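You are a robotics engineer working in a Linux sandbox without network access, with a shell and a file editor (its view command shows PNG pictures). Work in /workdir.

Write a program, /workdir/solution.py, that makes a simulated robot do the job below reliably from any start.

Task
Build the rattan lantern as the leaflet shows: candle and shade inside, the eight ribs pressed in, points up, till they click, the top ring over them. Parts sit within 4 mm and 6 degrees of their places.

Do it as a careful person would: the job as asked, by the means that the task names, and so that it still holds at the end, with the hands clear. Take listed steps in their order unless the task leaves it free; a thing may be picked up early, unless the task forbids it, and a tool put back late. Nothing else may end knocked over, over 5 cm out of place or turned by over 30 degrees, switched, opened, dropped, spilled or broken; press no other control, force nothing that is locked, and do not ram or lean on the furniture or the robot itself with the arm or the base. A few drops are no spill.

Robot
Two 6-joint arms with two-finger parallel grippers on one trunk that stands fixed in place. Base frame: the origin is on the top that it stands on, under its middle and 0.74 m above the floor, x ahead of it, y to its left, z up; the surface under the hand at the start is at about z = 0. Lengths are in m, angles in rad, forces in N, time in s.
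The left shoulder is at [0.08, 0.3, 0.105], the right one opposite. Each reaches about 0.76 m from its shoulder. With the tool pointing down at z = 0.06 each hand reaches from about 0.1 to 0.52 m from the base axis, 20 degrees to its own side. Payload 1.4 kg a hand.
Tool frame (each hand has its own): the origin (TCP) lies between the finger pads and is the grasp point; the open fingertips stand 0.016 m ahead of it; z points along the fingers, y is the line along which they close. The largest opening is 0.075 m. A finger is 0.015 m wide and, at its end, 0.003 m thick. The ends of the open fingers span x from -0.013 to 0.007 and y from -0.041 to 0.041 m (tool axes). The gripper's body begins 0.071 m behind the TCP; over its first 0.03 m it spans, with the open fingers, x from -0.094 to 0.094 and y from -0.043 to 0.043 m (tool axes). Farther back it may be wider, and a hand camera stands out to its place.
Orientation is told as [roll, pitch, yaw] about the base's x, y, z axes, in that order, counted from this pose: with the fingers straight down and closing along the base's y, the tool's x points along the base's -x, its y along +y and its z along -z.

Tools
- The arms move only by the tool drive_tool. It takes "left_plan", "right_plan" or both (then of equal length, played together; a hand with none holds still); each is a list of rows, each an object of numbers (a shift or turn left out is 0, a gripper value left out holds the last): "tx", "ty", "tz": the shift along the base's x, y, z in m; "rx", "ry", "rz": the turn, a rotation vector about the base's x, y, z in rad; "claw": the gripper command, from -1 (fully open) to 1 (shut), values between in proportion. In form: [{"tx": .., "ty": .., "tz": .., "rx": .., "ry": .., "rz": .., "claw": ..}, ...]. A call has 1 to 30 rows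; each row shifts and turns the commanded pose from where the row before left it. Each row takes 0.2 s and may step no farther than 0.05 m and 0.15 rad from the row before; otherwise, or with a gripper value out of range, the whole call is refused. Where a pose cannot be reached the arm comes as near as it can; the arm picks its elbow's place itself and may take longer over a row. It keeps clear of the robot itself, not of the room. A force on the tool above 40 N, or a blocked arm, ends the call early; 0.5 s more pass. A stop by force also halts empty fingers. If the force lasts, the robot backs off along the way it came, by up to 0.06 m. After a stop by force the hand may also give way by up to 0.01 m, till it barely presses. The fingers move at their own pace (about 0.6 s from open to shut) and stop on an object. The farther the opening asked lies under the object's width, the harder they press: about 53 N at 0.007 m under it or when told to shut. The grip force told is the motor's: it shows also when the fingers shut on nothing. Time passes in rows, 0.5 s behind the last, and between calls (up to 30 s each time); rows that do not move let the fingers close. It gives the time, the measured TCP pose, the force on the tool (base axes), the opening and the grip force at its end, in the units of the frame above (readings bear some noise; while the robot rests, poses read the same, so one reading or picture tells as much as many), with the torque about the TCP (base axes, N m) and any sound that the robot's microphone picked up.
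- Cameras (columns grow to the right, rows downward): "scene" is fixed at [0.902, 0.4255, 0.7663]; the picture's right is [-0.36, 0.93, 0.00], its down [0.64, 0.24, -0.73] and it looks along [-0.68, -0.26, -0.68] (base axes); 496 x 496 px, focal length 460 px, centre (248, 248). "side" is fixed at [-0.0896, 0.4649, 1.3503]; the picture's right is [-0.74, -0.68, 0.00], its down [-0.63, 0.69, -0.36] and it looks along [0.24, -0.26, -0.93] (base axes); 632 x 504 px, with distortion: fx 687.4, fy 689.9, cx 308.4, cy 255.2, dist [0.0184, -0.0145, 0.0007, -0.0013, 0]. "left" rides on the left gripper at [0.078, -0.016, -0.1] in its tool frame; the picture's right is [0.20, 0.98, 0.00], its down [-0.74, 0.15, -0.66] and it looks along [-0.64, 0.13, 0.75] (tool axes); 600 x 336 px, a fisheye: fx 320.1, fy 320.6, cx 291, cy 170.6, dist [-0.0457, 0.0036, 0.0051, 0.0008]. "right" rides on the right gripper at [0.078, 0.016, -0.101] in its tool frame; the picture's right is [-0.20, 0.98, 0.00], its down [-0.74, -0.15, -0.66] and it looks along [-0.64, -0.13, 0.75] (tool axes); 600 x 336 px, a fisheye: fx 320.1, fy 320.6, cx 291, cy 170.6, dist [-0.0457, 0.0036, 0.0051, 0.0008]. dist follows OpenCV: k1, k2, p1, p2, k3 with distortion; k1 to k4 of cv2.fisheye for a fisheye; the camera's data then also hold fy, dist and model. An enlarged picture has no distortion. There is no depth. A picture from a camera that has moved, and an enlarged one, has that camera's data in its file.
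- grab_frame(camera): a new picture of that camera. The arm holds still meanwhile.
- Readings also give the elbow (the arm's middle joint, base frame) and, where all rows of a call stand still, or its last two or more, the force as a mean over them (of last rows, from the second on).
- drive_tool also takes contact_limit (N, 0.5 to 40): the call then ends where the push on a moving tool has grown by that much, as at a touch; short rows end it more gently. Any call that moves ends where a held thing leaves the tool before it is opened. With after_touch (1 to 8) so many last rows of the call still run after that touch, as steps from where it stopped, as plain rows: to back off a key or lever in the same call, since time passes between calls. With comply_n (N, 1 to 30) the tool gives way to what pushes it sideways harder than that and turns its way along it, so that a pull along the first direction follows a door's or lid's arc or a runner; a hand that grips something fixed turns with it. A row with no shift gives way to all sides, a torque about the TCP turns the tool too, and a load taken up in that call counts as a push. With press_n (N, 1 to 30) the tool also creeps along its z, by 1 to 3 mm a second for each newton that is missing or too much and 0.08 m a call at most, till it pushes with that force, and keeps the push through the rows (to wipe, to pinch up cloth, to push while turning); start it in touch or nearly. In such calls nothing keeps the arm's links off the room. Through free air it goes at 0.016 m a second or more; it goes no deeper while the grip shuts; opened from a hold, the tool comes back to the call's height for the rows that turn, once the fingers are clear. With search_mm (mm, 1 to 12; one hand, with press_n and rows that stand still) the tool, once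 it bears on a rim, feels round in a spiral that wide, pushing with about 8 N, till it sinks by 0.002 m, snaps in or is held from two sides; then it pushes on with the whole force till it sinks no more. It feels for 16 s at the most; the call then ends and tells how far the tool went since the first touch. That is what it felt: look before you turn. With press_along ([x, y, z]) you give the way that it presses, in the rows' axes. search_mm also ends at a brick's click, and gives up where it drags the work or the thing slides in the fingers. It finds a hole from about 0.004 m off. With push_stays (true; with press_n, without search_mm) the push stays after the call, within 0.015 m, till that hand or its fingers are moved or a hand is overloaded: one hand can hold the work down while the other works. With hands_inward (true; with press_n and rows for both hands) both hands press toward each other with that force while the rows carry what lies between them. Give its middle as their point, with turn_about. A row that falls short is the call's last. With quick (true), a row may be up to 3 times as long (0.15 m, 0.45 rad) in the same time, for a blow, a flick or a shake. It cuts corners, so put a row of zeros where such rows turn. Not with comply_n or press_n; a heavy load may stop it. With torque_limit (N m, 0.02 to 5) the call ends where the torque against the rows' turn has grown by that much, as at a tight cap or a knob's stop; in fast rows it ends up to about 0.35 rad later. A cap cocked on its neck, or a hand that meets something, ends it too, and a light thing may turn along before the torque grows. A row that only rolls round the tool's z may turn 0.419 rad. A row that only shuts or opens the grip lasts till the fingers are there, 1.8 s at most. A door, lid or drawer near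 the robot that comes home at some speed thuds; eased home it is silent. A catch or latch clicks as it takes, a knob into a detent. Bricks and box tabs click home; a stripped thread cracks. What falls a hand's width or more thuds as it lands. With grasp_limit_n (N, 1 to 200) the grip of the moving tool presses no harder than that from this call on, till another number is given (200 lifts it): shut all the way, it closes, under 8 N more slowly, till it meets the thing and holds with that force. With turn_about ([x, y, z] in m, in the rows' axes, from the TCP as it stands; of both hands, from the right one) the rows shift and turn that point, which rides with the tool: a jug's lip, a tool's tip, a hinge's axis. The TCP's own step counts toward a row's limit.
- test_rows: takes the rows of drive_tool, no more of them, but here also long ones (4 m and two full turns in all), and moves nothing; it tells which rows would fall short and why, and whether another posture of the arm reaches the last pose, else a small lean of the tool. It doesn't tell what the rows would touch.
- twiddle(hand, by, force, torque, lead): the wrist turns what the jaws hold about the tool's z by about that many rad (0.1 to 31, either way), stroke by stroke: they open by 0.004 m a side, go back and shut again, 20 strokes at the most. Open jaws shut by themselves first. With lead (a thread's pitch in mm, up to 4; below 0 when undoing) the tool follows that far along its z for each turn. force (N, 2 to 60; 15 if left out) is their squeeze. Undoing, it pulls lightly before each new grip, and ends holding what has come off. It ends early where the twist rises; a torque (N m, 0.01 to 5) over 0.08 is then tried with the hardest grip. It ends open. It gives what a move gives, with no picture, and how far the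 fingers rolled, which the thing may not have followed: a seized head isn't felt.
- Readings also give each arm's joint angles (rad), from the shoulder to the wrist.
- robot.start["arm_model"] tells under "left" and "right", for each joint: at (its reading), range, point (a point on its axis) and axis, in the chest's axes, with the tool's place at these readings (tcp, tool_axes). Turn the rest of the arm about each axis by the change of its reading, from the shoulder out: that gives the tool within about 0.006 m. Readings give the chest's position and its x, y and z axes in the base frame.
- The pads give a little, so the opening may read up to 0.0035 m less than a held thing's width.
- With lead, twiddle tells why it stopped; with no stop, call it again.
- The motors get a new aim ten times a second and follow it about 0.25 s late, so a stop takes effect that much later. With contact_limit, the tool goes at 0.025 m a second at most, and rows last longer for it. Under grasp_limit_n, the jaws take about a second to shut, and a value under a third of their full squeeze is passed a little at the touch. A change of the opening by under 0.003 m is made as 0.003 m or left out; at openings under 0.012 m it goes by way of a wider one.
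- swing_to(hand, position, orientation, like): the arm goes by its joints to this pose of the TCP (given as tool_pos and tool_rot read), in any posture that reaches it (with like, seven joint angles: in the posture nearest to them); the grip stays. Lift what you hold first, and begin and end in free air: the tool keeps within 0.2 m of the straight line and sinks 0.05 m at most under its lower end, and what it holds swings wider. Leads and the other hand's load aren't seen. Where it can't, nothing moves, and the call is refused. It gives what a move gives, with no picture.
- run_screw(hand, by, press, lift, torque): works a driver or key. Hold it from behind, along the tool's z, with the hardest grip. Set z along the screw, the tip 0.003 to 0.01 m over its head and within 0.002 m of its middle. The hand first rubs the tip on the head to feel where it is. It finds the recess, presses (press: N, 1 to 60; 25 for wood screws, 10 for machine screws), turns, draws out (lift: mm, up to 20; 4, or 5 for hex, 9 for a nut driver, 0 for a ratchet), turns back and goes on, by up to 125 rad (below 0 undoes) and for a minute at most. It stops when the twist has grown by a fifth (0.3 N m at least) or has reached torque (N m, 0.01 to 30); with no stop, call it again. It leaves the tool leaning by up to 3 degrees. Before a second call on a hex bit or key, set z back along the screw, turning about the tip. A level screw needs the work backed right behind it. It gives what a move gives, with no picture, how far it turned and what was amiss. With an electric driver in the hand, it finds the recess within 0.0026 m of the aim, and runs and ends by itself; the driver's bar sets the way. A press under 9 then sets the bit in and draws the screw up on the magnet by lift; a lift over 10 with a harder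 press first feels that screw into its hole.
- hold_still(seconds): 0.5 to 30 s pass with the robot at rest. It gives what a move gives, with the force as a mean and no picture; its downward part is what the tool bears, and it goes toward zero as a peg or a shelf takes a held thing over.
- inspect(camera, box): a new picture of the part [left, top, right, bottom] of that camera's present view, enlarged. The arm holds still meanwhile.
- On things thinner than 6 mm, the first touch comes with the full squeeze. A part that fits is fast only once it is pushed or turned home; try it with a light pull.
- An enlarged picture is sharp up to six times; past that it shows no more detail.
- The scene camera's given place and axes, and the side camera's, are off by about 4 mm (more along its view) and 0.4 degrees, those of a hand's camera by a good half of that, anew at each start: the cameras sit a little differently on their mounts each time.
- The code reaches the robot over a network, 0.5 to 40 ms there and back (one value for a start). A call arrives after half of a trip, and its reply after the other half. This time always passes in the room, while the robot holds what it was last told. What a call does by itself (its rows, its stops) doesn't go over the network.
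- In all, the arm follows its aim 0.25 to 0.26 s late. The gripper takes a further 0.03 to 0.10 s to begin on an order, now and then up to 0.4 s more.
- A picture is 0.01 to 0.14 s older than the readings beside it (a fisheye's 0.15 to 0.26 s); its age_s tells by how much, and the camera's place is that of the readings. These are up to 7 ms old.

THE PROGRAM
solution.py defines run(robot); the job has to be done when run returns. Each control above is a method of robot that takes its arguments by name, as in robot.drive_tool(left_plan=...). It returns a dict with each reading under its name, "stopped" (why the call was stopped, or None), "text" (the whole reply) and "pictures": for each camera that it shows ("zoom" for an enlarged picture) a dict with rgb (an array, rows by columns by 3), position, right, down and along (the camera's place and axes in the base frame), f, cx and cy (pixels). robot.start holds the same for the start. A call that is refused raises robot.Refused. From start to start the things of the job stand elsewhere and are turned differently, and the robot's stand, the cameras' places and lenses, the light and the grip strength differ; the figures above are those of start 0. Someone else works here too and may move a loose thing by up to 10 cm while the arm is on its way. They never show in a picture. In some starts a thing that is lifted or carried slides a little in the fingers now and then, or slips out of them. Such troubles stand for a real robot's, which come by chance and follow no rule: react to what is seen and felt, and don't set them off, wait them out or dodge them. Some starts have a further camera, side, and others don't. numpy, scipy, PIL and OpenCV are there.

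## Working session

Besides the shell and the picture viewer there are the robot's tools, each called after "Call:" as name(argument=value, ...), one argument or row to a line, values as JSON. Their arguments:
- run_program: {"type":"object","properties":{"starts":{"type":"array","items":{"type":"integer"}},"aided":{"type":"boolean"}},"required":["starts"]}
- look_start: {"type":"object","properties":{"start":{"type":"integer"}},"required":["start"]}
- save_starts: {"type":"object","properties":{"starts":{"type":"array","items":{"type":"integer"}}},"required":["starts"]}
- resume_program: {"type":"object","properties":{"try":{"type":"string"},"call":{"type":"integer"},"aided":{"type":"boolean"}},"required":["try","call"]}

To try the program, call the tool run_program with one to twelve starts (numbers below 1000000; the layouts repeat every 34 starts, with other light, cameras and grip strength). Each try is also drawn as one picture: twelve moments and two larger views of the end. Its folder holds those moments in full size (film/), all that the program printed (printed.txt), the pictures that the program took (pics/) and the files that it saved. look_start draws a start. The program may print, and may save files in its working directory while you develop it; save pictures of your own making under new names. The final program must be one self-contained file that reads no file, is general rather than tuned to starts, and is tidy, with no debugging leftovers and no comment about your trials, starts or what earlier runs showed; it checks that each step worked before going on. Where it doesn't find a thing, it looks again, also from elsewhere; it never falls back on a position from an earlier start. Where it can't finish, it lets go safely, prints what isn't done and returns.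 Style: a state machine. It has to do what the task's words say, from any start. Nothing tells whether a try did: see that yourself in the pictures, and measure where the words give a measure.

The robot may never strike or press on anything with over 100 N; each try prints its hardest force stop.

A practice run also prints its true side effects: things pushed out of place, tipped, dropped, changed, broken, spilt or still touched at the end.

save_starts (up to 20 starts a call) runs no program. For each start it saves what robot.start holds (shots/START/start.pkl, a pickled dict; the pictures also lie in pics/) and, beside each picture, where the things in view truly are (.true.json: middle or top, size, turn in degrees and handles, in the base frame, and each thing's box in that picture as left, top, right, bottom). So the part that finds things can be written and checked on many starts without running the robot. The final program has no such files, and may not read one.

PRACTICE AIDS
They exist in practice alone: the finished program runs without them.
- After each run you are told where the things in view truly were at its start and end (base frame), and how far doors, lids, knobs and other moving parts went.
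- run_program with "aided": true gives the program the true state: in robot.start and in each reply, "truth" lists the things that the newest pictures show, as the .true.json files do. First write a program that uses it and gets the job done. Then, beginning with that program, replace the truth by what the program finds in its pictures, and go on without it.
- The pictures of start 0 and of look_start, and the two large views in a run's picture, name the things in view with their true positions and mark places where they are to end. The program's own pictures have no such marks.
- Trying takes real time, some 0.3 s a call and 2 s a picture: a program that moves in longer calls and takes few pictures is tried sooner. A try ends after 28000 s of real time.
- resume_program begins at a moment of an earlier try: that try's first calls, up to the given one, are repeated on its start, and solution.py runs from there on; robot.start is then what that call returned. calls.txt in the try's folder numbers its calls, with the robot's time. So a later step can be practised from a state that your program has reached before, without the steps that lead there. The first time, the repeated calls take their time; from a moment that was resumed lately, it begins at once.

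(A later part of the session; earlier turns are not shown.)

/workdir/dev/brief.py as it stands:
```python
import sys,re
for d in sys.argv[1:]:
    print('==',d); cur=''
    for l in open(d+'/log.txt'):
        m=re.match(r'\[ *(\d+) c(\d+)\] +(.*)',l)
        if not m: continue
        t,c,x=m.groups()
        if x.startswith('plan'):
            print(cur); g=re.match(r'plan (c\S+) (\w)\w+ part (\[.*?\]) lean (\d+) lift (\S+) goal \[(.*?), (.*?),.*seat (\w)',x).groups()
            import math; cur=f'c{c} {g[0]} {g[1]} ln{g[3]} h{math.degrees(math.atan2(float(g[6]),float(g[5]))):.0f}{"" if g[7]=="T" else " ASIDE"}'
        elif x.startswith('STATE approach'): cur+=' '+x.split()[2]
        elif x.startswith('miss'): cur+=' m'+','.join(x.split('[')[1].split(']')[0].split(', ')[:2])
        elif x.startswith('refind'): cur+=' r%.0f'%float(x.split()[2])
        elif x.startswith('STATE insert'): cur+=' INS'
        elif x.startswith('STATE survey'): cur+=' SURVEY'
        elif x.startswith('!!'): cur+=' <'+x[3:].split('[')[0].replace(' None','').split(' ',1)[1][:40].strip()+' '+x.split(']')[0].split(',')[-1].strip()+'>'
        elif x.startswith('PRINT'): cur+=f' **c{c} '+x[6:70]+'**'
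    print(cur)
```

```bash
cd /workdir && python3 dev/brief.py runs/021_start{42,53,62,63,52,64,36} | sed -E 's/ m-?[0-9.]+,-?[0-9.]+/./g' | cut -c1-250
```

```text
== runs/021_start42
 SURVEY
c62 c1.7 l ln60 h0 candle r3 r2 < 6.7> **c69 grasp: the left arm stopped: out of reach** **c70 recover: a pose is out of the left arm's reach** **c71 recover: a pose is out of the left arm's reach** **c72 recover: a pose is out of the left arm's reac
== runs/021_start53
 SURVEY
c63 c1.2 l ln30 h0 candle r6 r2.... INS
c101 c0.5 l ln40 h-180 shade r8 r2.... INS
c139 c1.2 l ln52 h0 rib r3 r6... INS <snap 12.2>
c170 c1.2 r ln52 h90 rib r4 r4... INS... <snap 13.2>
c210 c1.2 r ln52 h45 rib r3 r3.. INS <snap 11.1>
c235 c1.7 l ln55 h135 rib r6 r3... INS <snap 13.6>
c266 c1.3 l ln52 h-45 rib r8 r5..... INS............... <snap 16.7>
c381 c2.2 r ln45 h-180 rib r6 r5.... INS <snap 14.6>
c417 c1.7 l ln66 h-90 rib r4 r12 r2..... INS.. <snap 16.3>
c468 c1.8 r ln45 h-135 rib r2 r2... INS <snap 16.0>
c499 c0.9 l ln30 h0 ring r2 r4.... INS **c543 The lantern is built.** **c543 708 s, 543 calls**
== runs/021_start62
 SURVEY
c63 c0.7 r ln45 h0 candle r5 r4..... INS
c103 c0.6 l ln40 h-180 shade r8 r4... INS
c132 c1.4 l ln52 h-90 rib r4 r3.... INS <snap 14.4>
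c162 c1.1 r ln52 h45 rib r2 r3... INS <snap 15.1>
c193 c1.7 l ln55 h135 rib r4 r5... INS <snap 14.4>
c223 c1.4 r ln38 h90 rib r4 r3... INS <snap 11.8>
c251 c1.5 l ln59 h-0 rib r5 r7 r3... INS... <snap 12.6>
c297 c2.6 l ln59 h-45 rib r3 r2.... INS.. <snap 14.5>
c343 c2.1 r ln45 h180 rib r6 r4.... INS <snap 16.5>
c380 c1.9 r ln45 h-135 rib r7 r1..... INS <snap 15.0>
c417 c0.9 l ln30 h0 ring r3 r3.... INS **c457 The lantern is built.** **c457 671 s, 457 calls**
== runs/021_start63
 SURVEY
c61 c1.0 r ln45 h0 candle r4 r1..... INS
c106 c1.1 l ln30 h-180 shade r2 r2... INS
c140 c1.2 l ln52 h-0 rib r10 r2.. INS <snap 11.5>
c165 c1.4 l ln59 h-90 rib r7 r2... INS <snap 12.6>
c192 c1.8 r ln52 h135 rib r3 r2..... INS <snap 13.1>
c226 c1.0 r ln52 h45 rib r4 r2.... INS <snap 13.3>
c259 c1.4 r ln38 h90 rib r6 r2.... INS <snap 14.0>
c291 c1.4 l ln52 h-45 rib r4 r3... INS... <snap 13.5>
c339 c2.4 r ln45 h180 rib r5 r2... INS <snap 11.5>
c372 c2.0 r ln38 h-135 rib r8 r4.... INS <snap 14.6>
c409 c0.9 l ln30 h-180 ring r2 r2... INS **c450 The lantern is built.** **c450 668 s, 450 calls**
== runs/021_start52
 SURVEY
c61 c1.2 r ln45 h0 candle r3 r2... INS
c95 c0.5 l ln40 h0 shade r7 r1... INS
c129 c1.2 r ln59 h90 rib r6 r10 r2.... INS <snap 15.3>
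c167 c1.2 r ln59 h45 rib r4 r11 r1... INS... <snap 18.0>
c214 c1.7 r ln59 h135 rib r5 r11 r1.. INS <snap 14.6>
c242 c1.2 l ln52 h0 rib r3 r3.... INS <snap 15.0>
c275 c1.1 l ln52 h-45 rib r3 r4.... INS <snap 15.2>
c308 c1.6 r ln45 h-135 rib r5 r6 r1... INS <snap 17.6>
c343 c1.9 l ln52 h-180 rib r1 r2... INS <snap 15.8>
c376 c2.0 r ln45 h-90 rib r2 r4... INS <snap 13.4>
c406 c0.9 l ln30 h0 ring r3 r3... INS **c445 The lantern is built.** **c445 657 s, 445 calls**
== runs/021_start64
 SURVEY
c61 c1.3 l ln15 h0 candle r4 r3... INS
c90 c0.5 l ln40 h0 shade r6 r2... INS
c119 c1.2 r ln59 h90 rib r7 r3.... INS..... <snap 14.3>
c178 c1.1 r ln59 h45 rib r6 r4... INS <snap 11.0>
c205 c1.7 r ln59 h135 rib r5 r8 r2... INS <snap 18.8>
c234 c1.2 l ln52 h-0 rib r5 r4.. INS <snap 14.2>
c260 c1.2 l ln52 h-45 rib r2 r2... INS <snap 11.4>
c289 c2.0 l ln52 h180 rib r4 r2.... INS <snap 13.3>
c325 c1.8 l ln66 h-90 rib r2 r2.... INS... <snap 16.6>
c375 c1.7 r ln45 h-135 rib r2 r4.... INS <snap 15.5>
c407 c1.0 l ln30 h0 ring **c410 approach: the ring is not where it was seen** SURVEY
c424 c1.1 l ln30 h0 ring r8 r2 <stopped in row 9 (left hand): the held t -0.3> **c432 grasp: the left arm stopped: stopped in row 9 (left hand): the h** SURVEY
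c445 c1.2 l ln30 h-180 ring r7 r3... INS **c480 The lantern is built.** **c480 672 s, 480 calls**
== runs/021_start36
 SURVEY
c62 c1.1 l ln30 h0 candle r2 r2... INS
c96 c0.5 l ln40 h-180 shade r3 r1... INS
c129 c1.2 r ln59 h90 rib r6 r4... INS <snap 14.3>
c159 c1.1 r ln59 h45 rib r8 r9 r5.... INS <snap 17.8>
c195 c1.8 r ln59 h135 rib r6 r5.. INS..... <snap 17.7>
c243 c1.1 l ln52 h0 rib r5 r10 r2... INS... <snap 13.7>
c285 c1.6 r ln45 h-135 rib r5 r4..... INS <snap 16.2>
c319 c1.0 l ln52 h-45 rib r3 r4... INS <snap 12.3>
c347 c2.1 l ln45 h-180 rib r9 r6... INS <snap 17.4>
c378 c1.9 r ln45 h-90 rib r5 r0.. INS <snap 12.1>
c407 c0.9 l ln30 h0 ring r4 r3 **c427 align: the ring in the hand is not made out** **c439 align: the ring in the hand is not made out** **c450 align: the ring in the hand is not made out** **c455 The ring is laid down, to be taken anew.**
c455 c1.1 l ln20 h0 ring **c457 approach: the ring is not where it was seen** SURVEY
c471 c1.0 l ln30 h0 ring r4 r3... INS **c509 The lantern is built.** **c509 729 s, 509 calls**
```

```bash
cd /workdir && cat dev/t10.py; grep -n -A22 "STATE choose" runs/021_start42/log.txt | head -40 | cut -c1-330
```

```text
exec(open('/workdir/dev/lib.py').read())
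VERB=int(os.environ.get('V',0)); KINDS=[globals()[k.upper()] for k in os.environ.get('K','candle shade rib ring').split()]
def mid(kind,p): return p.at(.0375*UP) if kind is CANDLE else kind.middle(p)
fp=Sight.try_guess; LOG=[]
def f2(s,views,part,g):
    f=fp(s,views,part,g); LOG.append((part,f)); return f
Sight.try_guess=f2
cd=Volume.candidates; CAND=[]
def c2(s,*a,**k):
    r=cd(s,*a,**k); CAND.append((s.kind,r)); return r
Volume.candidates=c2
for f in sys.argv[1:]:
    n=int(f.split('start')[1].split('/')[0])%34; T=truth_of(n); vs,W0=unpickle(f); vs=[revive(v) for v in vs if not(os.environ.get('NOSIDE') and v.name=='side')]
    W=World(W0.base); S=Sight(None); S.world=W; off=np.r_[W.base.p[:2]-T['base']['centre'][:2],0]; t=time.time(); out=[]; LOG.clear(); CAND.clear()
    truth={CANDLE:[T['candle']],SHADE:[T['shade']],RING:[T['ring']],RIB:T['ribs']}
    def err(kind,p): return min(norm(mid(kind,p)-off-x['centre']) for x in truth[kind])*1e3
    for kind in KINDS:
        S.search(vs,kind); ps=[p for p in W.loose if p.kind is kind]
        fs=[(err(kind,f.pose),getattr(f,os.environ.get('P','proof'))) for p,f in LOG if p.kind is kind]
        cs=[(err(kind,p),m) for k,r in CAND if k is kind for m,p in r]
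        good=[s for e,s in fs if e<12]; bad=[s for e,s in fs if e>=12]
        out.append(f"{kind.name} {len(ps)} e{max([err(kind,p.pose) for p in ps],default=-1):.0f} t{np.degrees(max([p.pose.tilt for p in ps],default=0)):.0f} s{min(good,default=0):.2f}/{max(bad,default=0):.2f} m{min([m for e,m in cs if e<15][:len(truth[kind])],default=0):.2f}/{max([m for e,m in cs if e>=15],default=0):.2f}")
        if VERB:
            print([(round(e),round(float(m),2)) for e,m in cs][:14]); print([(round(e),round(float(s),2)) for e,s in fs])
    print(f.split('/')[1][:12],len(vs),' | '.join(out),f'{time.time()-t:.0f}s',flush=True)
76:[ 217 c62] STATE choose 
77-[ 217 c62]   plan c1.7 left part [161.7, 439.7, 22.3] lean 60 lift 0.08 goal [0.0, 0.0, 21.5] seat True q [31.0, -33.0, 160.0, -8.0, 91.0, 1.0]
78-[ 217 c62] STATE approach candle left w3.4
79-[ 226 c63]    tr l True to [42.7, 471.3, 69.7] err [1.0, -0.3, 1.6]
80-[ 227 c64]    f38 candle 0.80 le56/70 at [162.9, 438.5, 25.0] d [1.2, -1.2, 2.7] tilt [-57.3, 2.0] sd [0.6, 0.4, 0.4, 79.6]
81-[ 227 c64]    f39 candle 0.81 le57/70 at [162.9, 438.5, 25.0] d [1.2, -1.2, 2.7] tilt [-57.3, 2.0] sd [0.6, 0.4, 0.4, 85.0]
82-[ 227 c64]   refind True 3.2
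83-[ 229 c65]    tr l True to [89.6, 438.7, 90.1] err [-1.5, 0.6, 1.3]
84-[ 230 c67]    f40 shade 0.81 sc108/125 si55/77 at [302.7, 484.9, 9.1] d [-0.1, 0.2, -1.1] tilt [0.1, -0.0] sd [0.5, 0.4, 0.4, 3.4]
85-[ 231 c68]    f41 candle 0.73 le54/74 at [162.6, 436.6, 25.2] d [-0.3, -1.9, 0.2] tilt [-57.3, 1.6] sd [0.4, 0.4, 0.7, 80.0]
86-[ 231 c68]    f42 candle 0.68 le50/74 at [162.6, 436.4, 24.0] d [-0.3, -2.1, -0.9] tilt [-57.2, 1.7] sd [0.4, 0.4, 0.8, 85.1]
87-[ 231 c68]   refind False 2.2
88-[ 231 c68] STATE grasp candle left w74.6
89-[ 232 c69]    !! left None None [-4.2, 1.3, 6.7] t: 196.6
90-left_tool_pos: [0.0959, 0.457, 0.0681]
91-left_tool_rot: [-0.114, 0.527, 3.095]
92-left_force: [-4.2, 1.3, 6.7]
93-left_torque: [-0.29, 0.19, -0.18]
94-left_grip_width: 0.0743
95-left_grip_force: 0.0
96-left_joint angles: [-2.11, -0.264, 0.0, 2.477, 1.138, 1.072, 0.96]
97-left_elbow: [0.085, 0.258, 0.36]
98-left h
```

```bash
cd /workdir && awk '/c407\]/,/c428\]/' runs/021_start36/log.txt | grep -v " shape " | cut -c1-170; grep -E "cand candle| candle [01]" runs/021_start38/log.txt | cut -c1-250 | head -12
```

```text
[ 601 c407]    mv r err [0.6, 1.3, -0.9] lag [-2.0, -3.1, 2.5, 2.4, -1.1, -0.9] F [-0.6, -1.2, -1.4] 
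[ 601 c407] STATE check rib right w27.6
[ 601 c407] STATE choose 
[ 601 c407]   plan c0.9 left part [391.8, 341.8, 8.7] lean 30 lift 0.12 goal [0.0, 0.0, 126.5] seat True q [19.0, -11.0, 110.0, 51.0, 85.0, -9.0]
[ 601 c407] STATE approach ring left w3.1
[ 604 c409]    tr l True to [456.4, 284.0, 113.6] err [0.2, -1.0, -0.8]
[ 605 c410]    f234 ring 0.79 le146/185 at [393.2, 338.8, 7.9] d [1.4, -3.0, -0.8] tilt [0.0, -0.4] sd [0.4, 0.4, 0.4, 2.4]
[ 605 c410]    f235 ring 0.76 le141/186 at [393.3, 338.9, 8.1] d [1.5, -2.9, -0.6] tilt [-0.0, -0.7] sd [0.4, 0.4, 0.4, 2.3]
[ 605 c410]   refind True 3.5
[ 607 c411]    tr l True to [342.5, 381.3, 92.6] err [0.3, -0.9, 0.5]
[ 608 c412]    f236 ring 0.71 le124/175 at [394.6, 339.8, 10.1] d [1.3, 0.9, 2.1] tilt [-0.3, 0.0] sd [0.4, 0.4, 0.4, 2.3]
[ 608 c412]    f237 ring 0.73 le128/175 at [394.7, 339.8, 10.2] d [1.5, 1.0, 2.2] tilt [-0.5, 0.0] sd [0.4, 0.4, 0.4, 2.4]
[ 608 c412]   refind False 2.7
[ 608 c412] STATE grasp ring left w57.8
[ 609 c413]    mv l err [-0.9, -0.9, 0.3] lag [-4.4, 0.8, 1.4, -5.5, -7.9, -7.4] F [-0.3, 0.0, 1.1] 
[ 609 c414]    mv l err [1.4, 0.4, 3.1] lag [-4.4, 0.8, 1.4, -5.5, -7.9, -7.4] F [-3.3, -2.3, 8.6] 
[ 612 c416]    mv l err [-1.6, -1.6, -2.5] lag [-6.8, -0.9, -1.4, -9.4, -9.1, -10.4] F [0.4, -1.5, -1.8] 
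[ 612 c416] STATE carry ring left w36.7
[ 614 c417]    tr r True to [319.8, -449.8, 280.0] err [1.2, 1.1, -1.9]
[ 616 c418]    tr l True to [345.0, 192.9, 208.9] err [-2.2, -1.9, -1.0]
[ 619 c419]    tr r True to [326.6, 56.3, 316.3] err [0.1, 1.6, -0.3]
[ 619 c419] STATE align ring left w36.7
[ 622 c423]    f242 ring 0.15 sc11/103 ri26/173 si16/89 at [311.6, 140.7, 183.5] d [-2.4, -3.6, -2.1] tilt [0.6, 0.9] sd [0.3, 0.3, 0.3, 4.5]
[ 623 c423]    f243 ring 0.14 sc14/106 ri19/156 si22/150 at [314.1, 162.7, 174.1] d [0.1, 18.5, -11.5] tilt [11.7, -9.2] sd [0.3, 0.3, 0.3, 3.0]
[ 626 c424]    tr r True to [233.0, 138.3, 276.1] err [0.3, -0.3, -1.5]
[ 627 c425]    f245 ring 0.11 sc8/92 ri17/170 si11/84 ri20/169 at [308.1, 145.1, 188.4] d [-5.9, 0.8, 2.8] tilt [6.8, 0.5] sd [0.3, 0.3, 0.3, 3.9]
[ 628 c425]    f246 ring 0.11 sc7/89 ri16/162 si8/93 ri24/177 at [308.3, 150.5, 189.0] d [-5.7, 6.3, 3.4] tilt [8.4, -1.0] sd [0.3, 0.3, 0.2, 3.7]
[ 631 c426]    tr r True to [328.1, 24.9, 285.4] err [0.9, 0.6, -1.1]
[ 634 c427]    f248 ring 0.11 sc7/91 ri19/173 si16/82 ri14/171 ri17/165 at [308.6, 143.0, 187.9] d [-5.4, -1.2, 2.3] tilt [2.2, 5.7] sd [0.3, 0.3, 0.2, 3.4]
[ 634 c427]    f249 ring 0.12 sc21/115 ri14/155 si18/152 ri22/170 ri14/158 at [319.6, 171.1, 167.0] d [5.5, 26.8, -18.6] tilt [2.3, -8.7] sd [0.2, 0.2, 0.2, 2.8]
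[ 634 c427] PRINT align: the ring in the hand is not made out
[ 634 c427] STATE recover ring left w36.5
[ 635 c428]    mv l err [-2.4, -1.0, -1.5] lag [-3.8, 0.9, -3.3, -3.0, -1.1, -4.6] F [-0.8, 0.3, -0.9] 
[ 116 c86]    cand candle [(0.45, [223, 341, 15], 0), (0.31, [234, 321, 5], 7), (0.28, [-4, -604, 35], 14), (0.26, [-9, -641, 26], 11)]
[ 127 c86]    f41 candle 0.76 le54/75 le56/72 le59/71 le62/74 le11/17 le52/75 le26/37 ri39/75 ri47/63 sc62/71 si63/75 at [222.1, 343.7, 8.7] d [-0.7, 2.4, -6.3] tilt [0.1, -0.3] sd [0.9, 0.9, 0.8, 4.8]
[ 133 c86]    f42 candle 0.39 le18/74 le7/74 le3/71 le12/72 le3/12 le53/75 le6/14 ri45/75 ri47/58 ri0/16 sc16/72 si58/75 at [224.6, 323.2, 9.5] d [-9.7, 2.5, 4.8] tilt [0.5, -0.2] sd [1.0, 1.1, 1.3, 7.6]
[ 135 c86]    f43 candle 0.19 le18/74 le10/74 at [-4.8, -601.3, 21.5] d [-0.5, 2.7, -13.9] tilt [15.8, -8.0] sd [3.1, 4.7, 3.1, 45.4]
[ 136 c86]    f44 candle 0.20 le17/75 le8/51 at [-9.0, -637.4, 16.3] d [-0.2, 3.2, -9.5] tilt [16.1, -4.3] sd [3.2, 4.8, 3.2, 42.3]
```

```bash
cd /workdir && ls && wc -l src/*.py dev/*.py && cat build.sh && cat src/a_geom.py src/b1_space.py
```

```text
build.sh
dev
pics
runs
shots
solution.py
src
start0
state
v
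   135 src/a_geom.py
    73 src/b1_space.py
   338 src/b_view.py
   128 src/b_wkit.py
   125 src/b_xfind.py
   173 src/c_arm.py
   354 src/d_rig.py
   319 src/e_plan.py
   242 src/f_sight.py
   331 src/g_job.py
    18 dev/brief.py
    21 dev/cam.py
    33 dev/e1.py
    47 dev/e10.py
    68 dev/e2.py
    30 dev/e3.py
    24 dev/e4.py
    28 dev/e5.py
    23 dev/e6.py
    29 dev/e7.py
    32 dev/e8.py
    17 dev/e9.py
    69 dev/fit0.py
    26 dev/fit1.py
    32 dev/fit2.py
    29 dev/fit3.py
    31 dev/fit4.py
    95 dev/hook.py
    40 dev/kin.py
    73 dev/lib.py
    28 dev/mock.py
     1 dev/opt.py
    19 dev/ov.py
    14 dev/ov2.py
    13 dev/sh.py
    11 dev/show.py
    13 dev/t1.py
    25 dev/t10.py
    19 dev/t11.py
    12 dev/t12.py
     8 dev/t13.py
    20 dev/t14.py
    18 dev/t2.py
    16 dev/t3.py
    23 dev/t4.py
    31 dev/t5.py
    13 dev/t6.py
    12 dev/t7.py
    17 dev/t8.py
     7 dev/t9.py
    38 dev/tune2.py
    21 dev/tune3.py
    10 dev/x.py
    61 dev/x_common.py
  3433 total
#!/bin/bash
# usage: build.sh [extra files appended]
cd /workdir; cat src/*.py "$@" > solution.py
from contextlib import suppress
from copy import copy
from dataclasses import dataclass
from functools import cached_property

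import cv2
import numpy as np
from scipy.sparse.csgraph import dijkstra

AHEAD, LEFT, UP = np.eye(3)
TOOL_DOWN = np.diag([-1.0, 1.0, -1.0])
CROSSING = -np.cross(np.eye(3)[:, None], np.eye(3)).reshape(3, 9)
rad = np.radians
norm = np.linalg.norm


# ---------------------------------------------------------------- geometry

def turn(v):
    """Rotation matrix of a rotation vector, or of each in an array."""
    v = np.asarray(v, float)
    if v.ndim == 1:
        return cv2.Rodrigues(v)[0]
    angle, K = norm(v, axis=-1)[..., None, None], skew(unit(v))
    return np.eye(3) + np.sin(angle) * K + (1 - np.cos(angle)) * K @ K


def about(axis, angle):
    return turn(np.asarray(angle, float)[..., None] * axis)


def turn_of(R):
    """Rotation vector of a rotation matrix."""
    v = np.array([R[2, 1] - R[1, 2], R[0, 2] - R[2, 0], R[1, 0] - R[0, 1]]) / 2
    s, c = norm(v), (np.trace(R) - 1) / 2
    if c < -0.99:
        return cv2.Rodrigues(R)[0].ravel()
    return v if s < 1e-9 else v * np.arctan2(s, c) / s


def from_rpy(rpy):
    return about(UP, rpy[2]) @ about(LEFT, rpy[1]) @ about(AHEAD, rpy[0]) @ TOOL_DOWN


def squared_up(M):
    U, _, V = np.linalg.svd(np.asarray(M, float))
    return U @ V


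def unit(v):
    return v / (norm(v, axis=-1, keepdims=True) + 1e-12)


def skew(v):
    return (v @ CROSSING).reshape(v.shape + (3,))


def heading(a):
    a = np.asarray(a, float)
    return np.stack([np.cos(a), np.sin(a), 0 * a], -1)


def bearing(v):
    return np.arctan2(v[..., 1], v[..., 0])


def wrap(a, period=2 * np.pi):
    return (a + period / 2) % period - period / 2


def swing(a, b):
    """The least rotation that takes direction a to direction b."""
    return about(unit(np.cross(a, b + 1e-9)), angle_between(a, b))


def angle_between(a, b):
    return np.arctan2(norm(np.cross(a, b), axis=-1), (a * b).sum(-1))


def grid(*ranges):
    """Every combination of these values, as flat arrays."""
    return [a.ravel() for a in np.meshgrid(*ranges, indexing="ij")]


class Pose:
    """A place p with axes R (columns), or an array of such."""

    def __init__(self, p, R=np.eye(3)):
        self.p, self.R = np.array(p, float), R
        if self.p.shape[:-1] != R.shape[:-2]:
            shape = np.broadcast_shapes(self.p.shape[:-1], R.shape[:-2])
            self.p, self.R = np.broadcast_to(p, shape + (3,)), np.broadcast_to(R, shape + (3, 3))

    def __matmul__(self, other):
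        return Pose(self.p + (self.R @ other.p[..., None])[..., 0], self.R @ other.R)

    def __getitem__(self, index):
        return Pose(self.p[index], self.R[index])

    @property
    def inverse(self):
        return Pose(-(self.p[..., None, :] @ self.R)[..., 0, :], self.R.swapaxes(-1, -2))

    @property
    def z(self):
        return self.R[..., 2]

    @property
    def tilt(self):
        return angle_between(self.z, UP)

    def at(self, local):
        local = np.asarray(local, float)
        return (self.p if local.ndim == 1 else self.p[..., None, :]) + local @ self.R.swapaxes(-1, -2)

    def local(self, points):
        return (np.asarray(points, float) - self.p) @ self.R

    def shifted(self, d):
        return Pose(self.p + d, self.R)

    def nudged(self, x):
        return Pose(self.p + x[..., :3], turn(x[..., 3:]) @ self.R)

    def gap(self, other):
        """The shift and turn that take this pose to the other."""
        return np.concatenate([other.p - self.p, turn_of(other.R @ self.R.T)])


def tool_axes(azimuth, lean, roll=0.0, sideways=0.0):
    """Fingers down, rolled, then leaned so that they point forward along the azimuth."""
    return (about(UP, azimuth) @ about(-LEFT, lean) @ about(AHEAD, sideways) @ about(UP, roll)
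            @ TOOL_DOWN)


# ---------------------------------------------------------------- solids
# Each tells how far points lie from it, and which points it hides from an eye.

class Drum:
    """A cylinder along its pose's z, or with a bore a tube."""

    def __init__(self, pose, radius, low, high, bore=None):
        self.pose, self.radius, self.low, self.high, self.bore = pose, radius, low, high, bore

    def distance(self, points):
        local = self.pose.local(points)
        r = np.hypot(local[..., 0], local[..., 1])
        out = r - self.radius if self.bore is None else np.maximum(r - self.radius, self.bore - r)
        beyond = np.maximum(self.low - local[..., 2], local[..., 2] - self.high)
        return np.where((out > 0) & (beyond > 0), np.hypot(out, beyond), np.maximum(out, beyond))

    def hides(self, points, eye):
        start = self.pose.local(points)
        ray = self.pose.local(eye) - start
        ends = (np.array([self.low, self.high]) - start[..., 2:]) / (ray[..., 2:] + 1e-12)
        enter, leave = np.maximum(ends.min(-1), 0), np.minimum(ends.max(-1), 1)

        def radius_at(t):
            return norm(start[..., :2] + t[..., None] * ray[..., :2], axis=-1)

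        nearest = -(start * ray)[..., :2].sum(-1) / ((ray[..., :2] ** 2).sum(-1) + 1e-12)
        crossing = (leave > enter) & (radius_at(np.clip(nearest, enter, leave)) < self.radius)
        return crossing & (np.maximum(radius_at(enter), radius_at(leave)) > (self.bore or 0))


class Block:
    def __init__(self, pose, low, high):
        self.pose, self.corners = pose, np.array([low, high], float)

    def distance(self, points):
        local = self.pose.local(points)
        out = np.maximum(self.corners[0] - local, local - self.corners[1])
        return norm(np.maximum(out, 0), axis=-1) + np.minimum(out.max(-1), 0)

    def hides(self, points, eye):
        start = self.pose.local(points)
        ray = self.pose.local(eye) - start + 1e-12
        first, second = ((corner - start) / ray for corner in self.corners)
        enter, leave = np.minimum(first, second).max(-1), np.maximum(first, second).min(-1)
        return np.minimum(leave, 1) > np.maximum(enter, 0)


class Balls:
    def __init__(self, centres, radii):
        self.centres, self.radii = centres, radii

    def squares(self, points):
        return ((points ** 2).sum(-1, keepdims=True) - 2 * points @ self.centres.T
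                + (self.centres ** 2).sum(1))

    def distance(self, points):
        return (np.sqrt(np.abs(self.squares(points))) - self.radii).min(-1)

    def hides(self, points, eye):
        """The last stretch to the eye is left out: that is the camera's own housing."""
        ray, length = unit(eye - points), norm(eye - points, axis=-1, keepdims=True)
        along = ray @ self.centres.T - (ray * points).sum(-1, keepdims=True)
        t = np.clip(along, 0, length - 0.04)
        return (self.squares(points) - 2 * t * along + t * t < (self.radii + 0.003) ** 2).any(-1)


def hidden_by(solids, points, eye):
    hidden = np.zeros((points - eye).shape[:-1], bool)
    for solid in solids:
        hidden |= solid.hides(points, eye)
    return hidden
```

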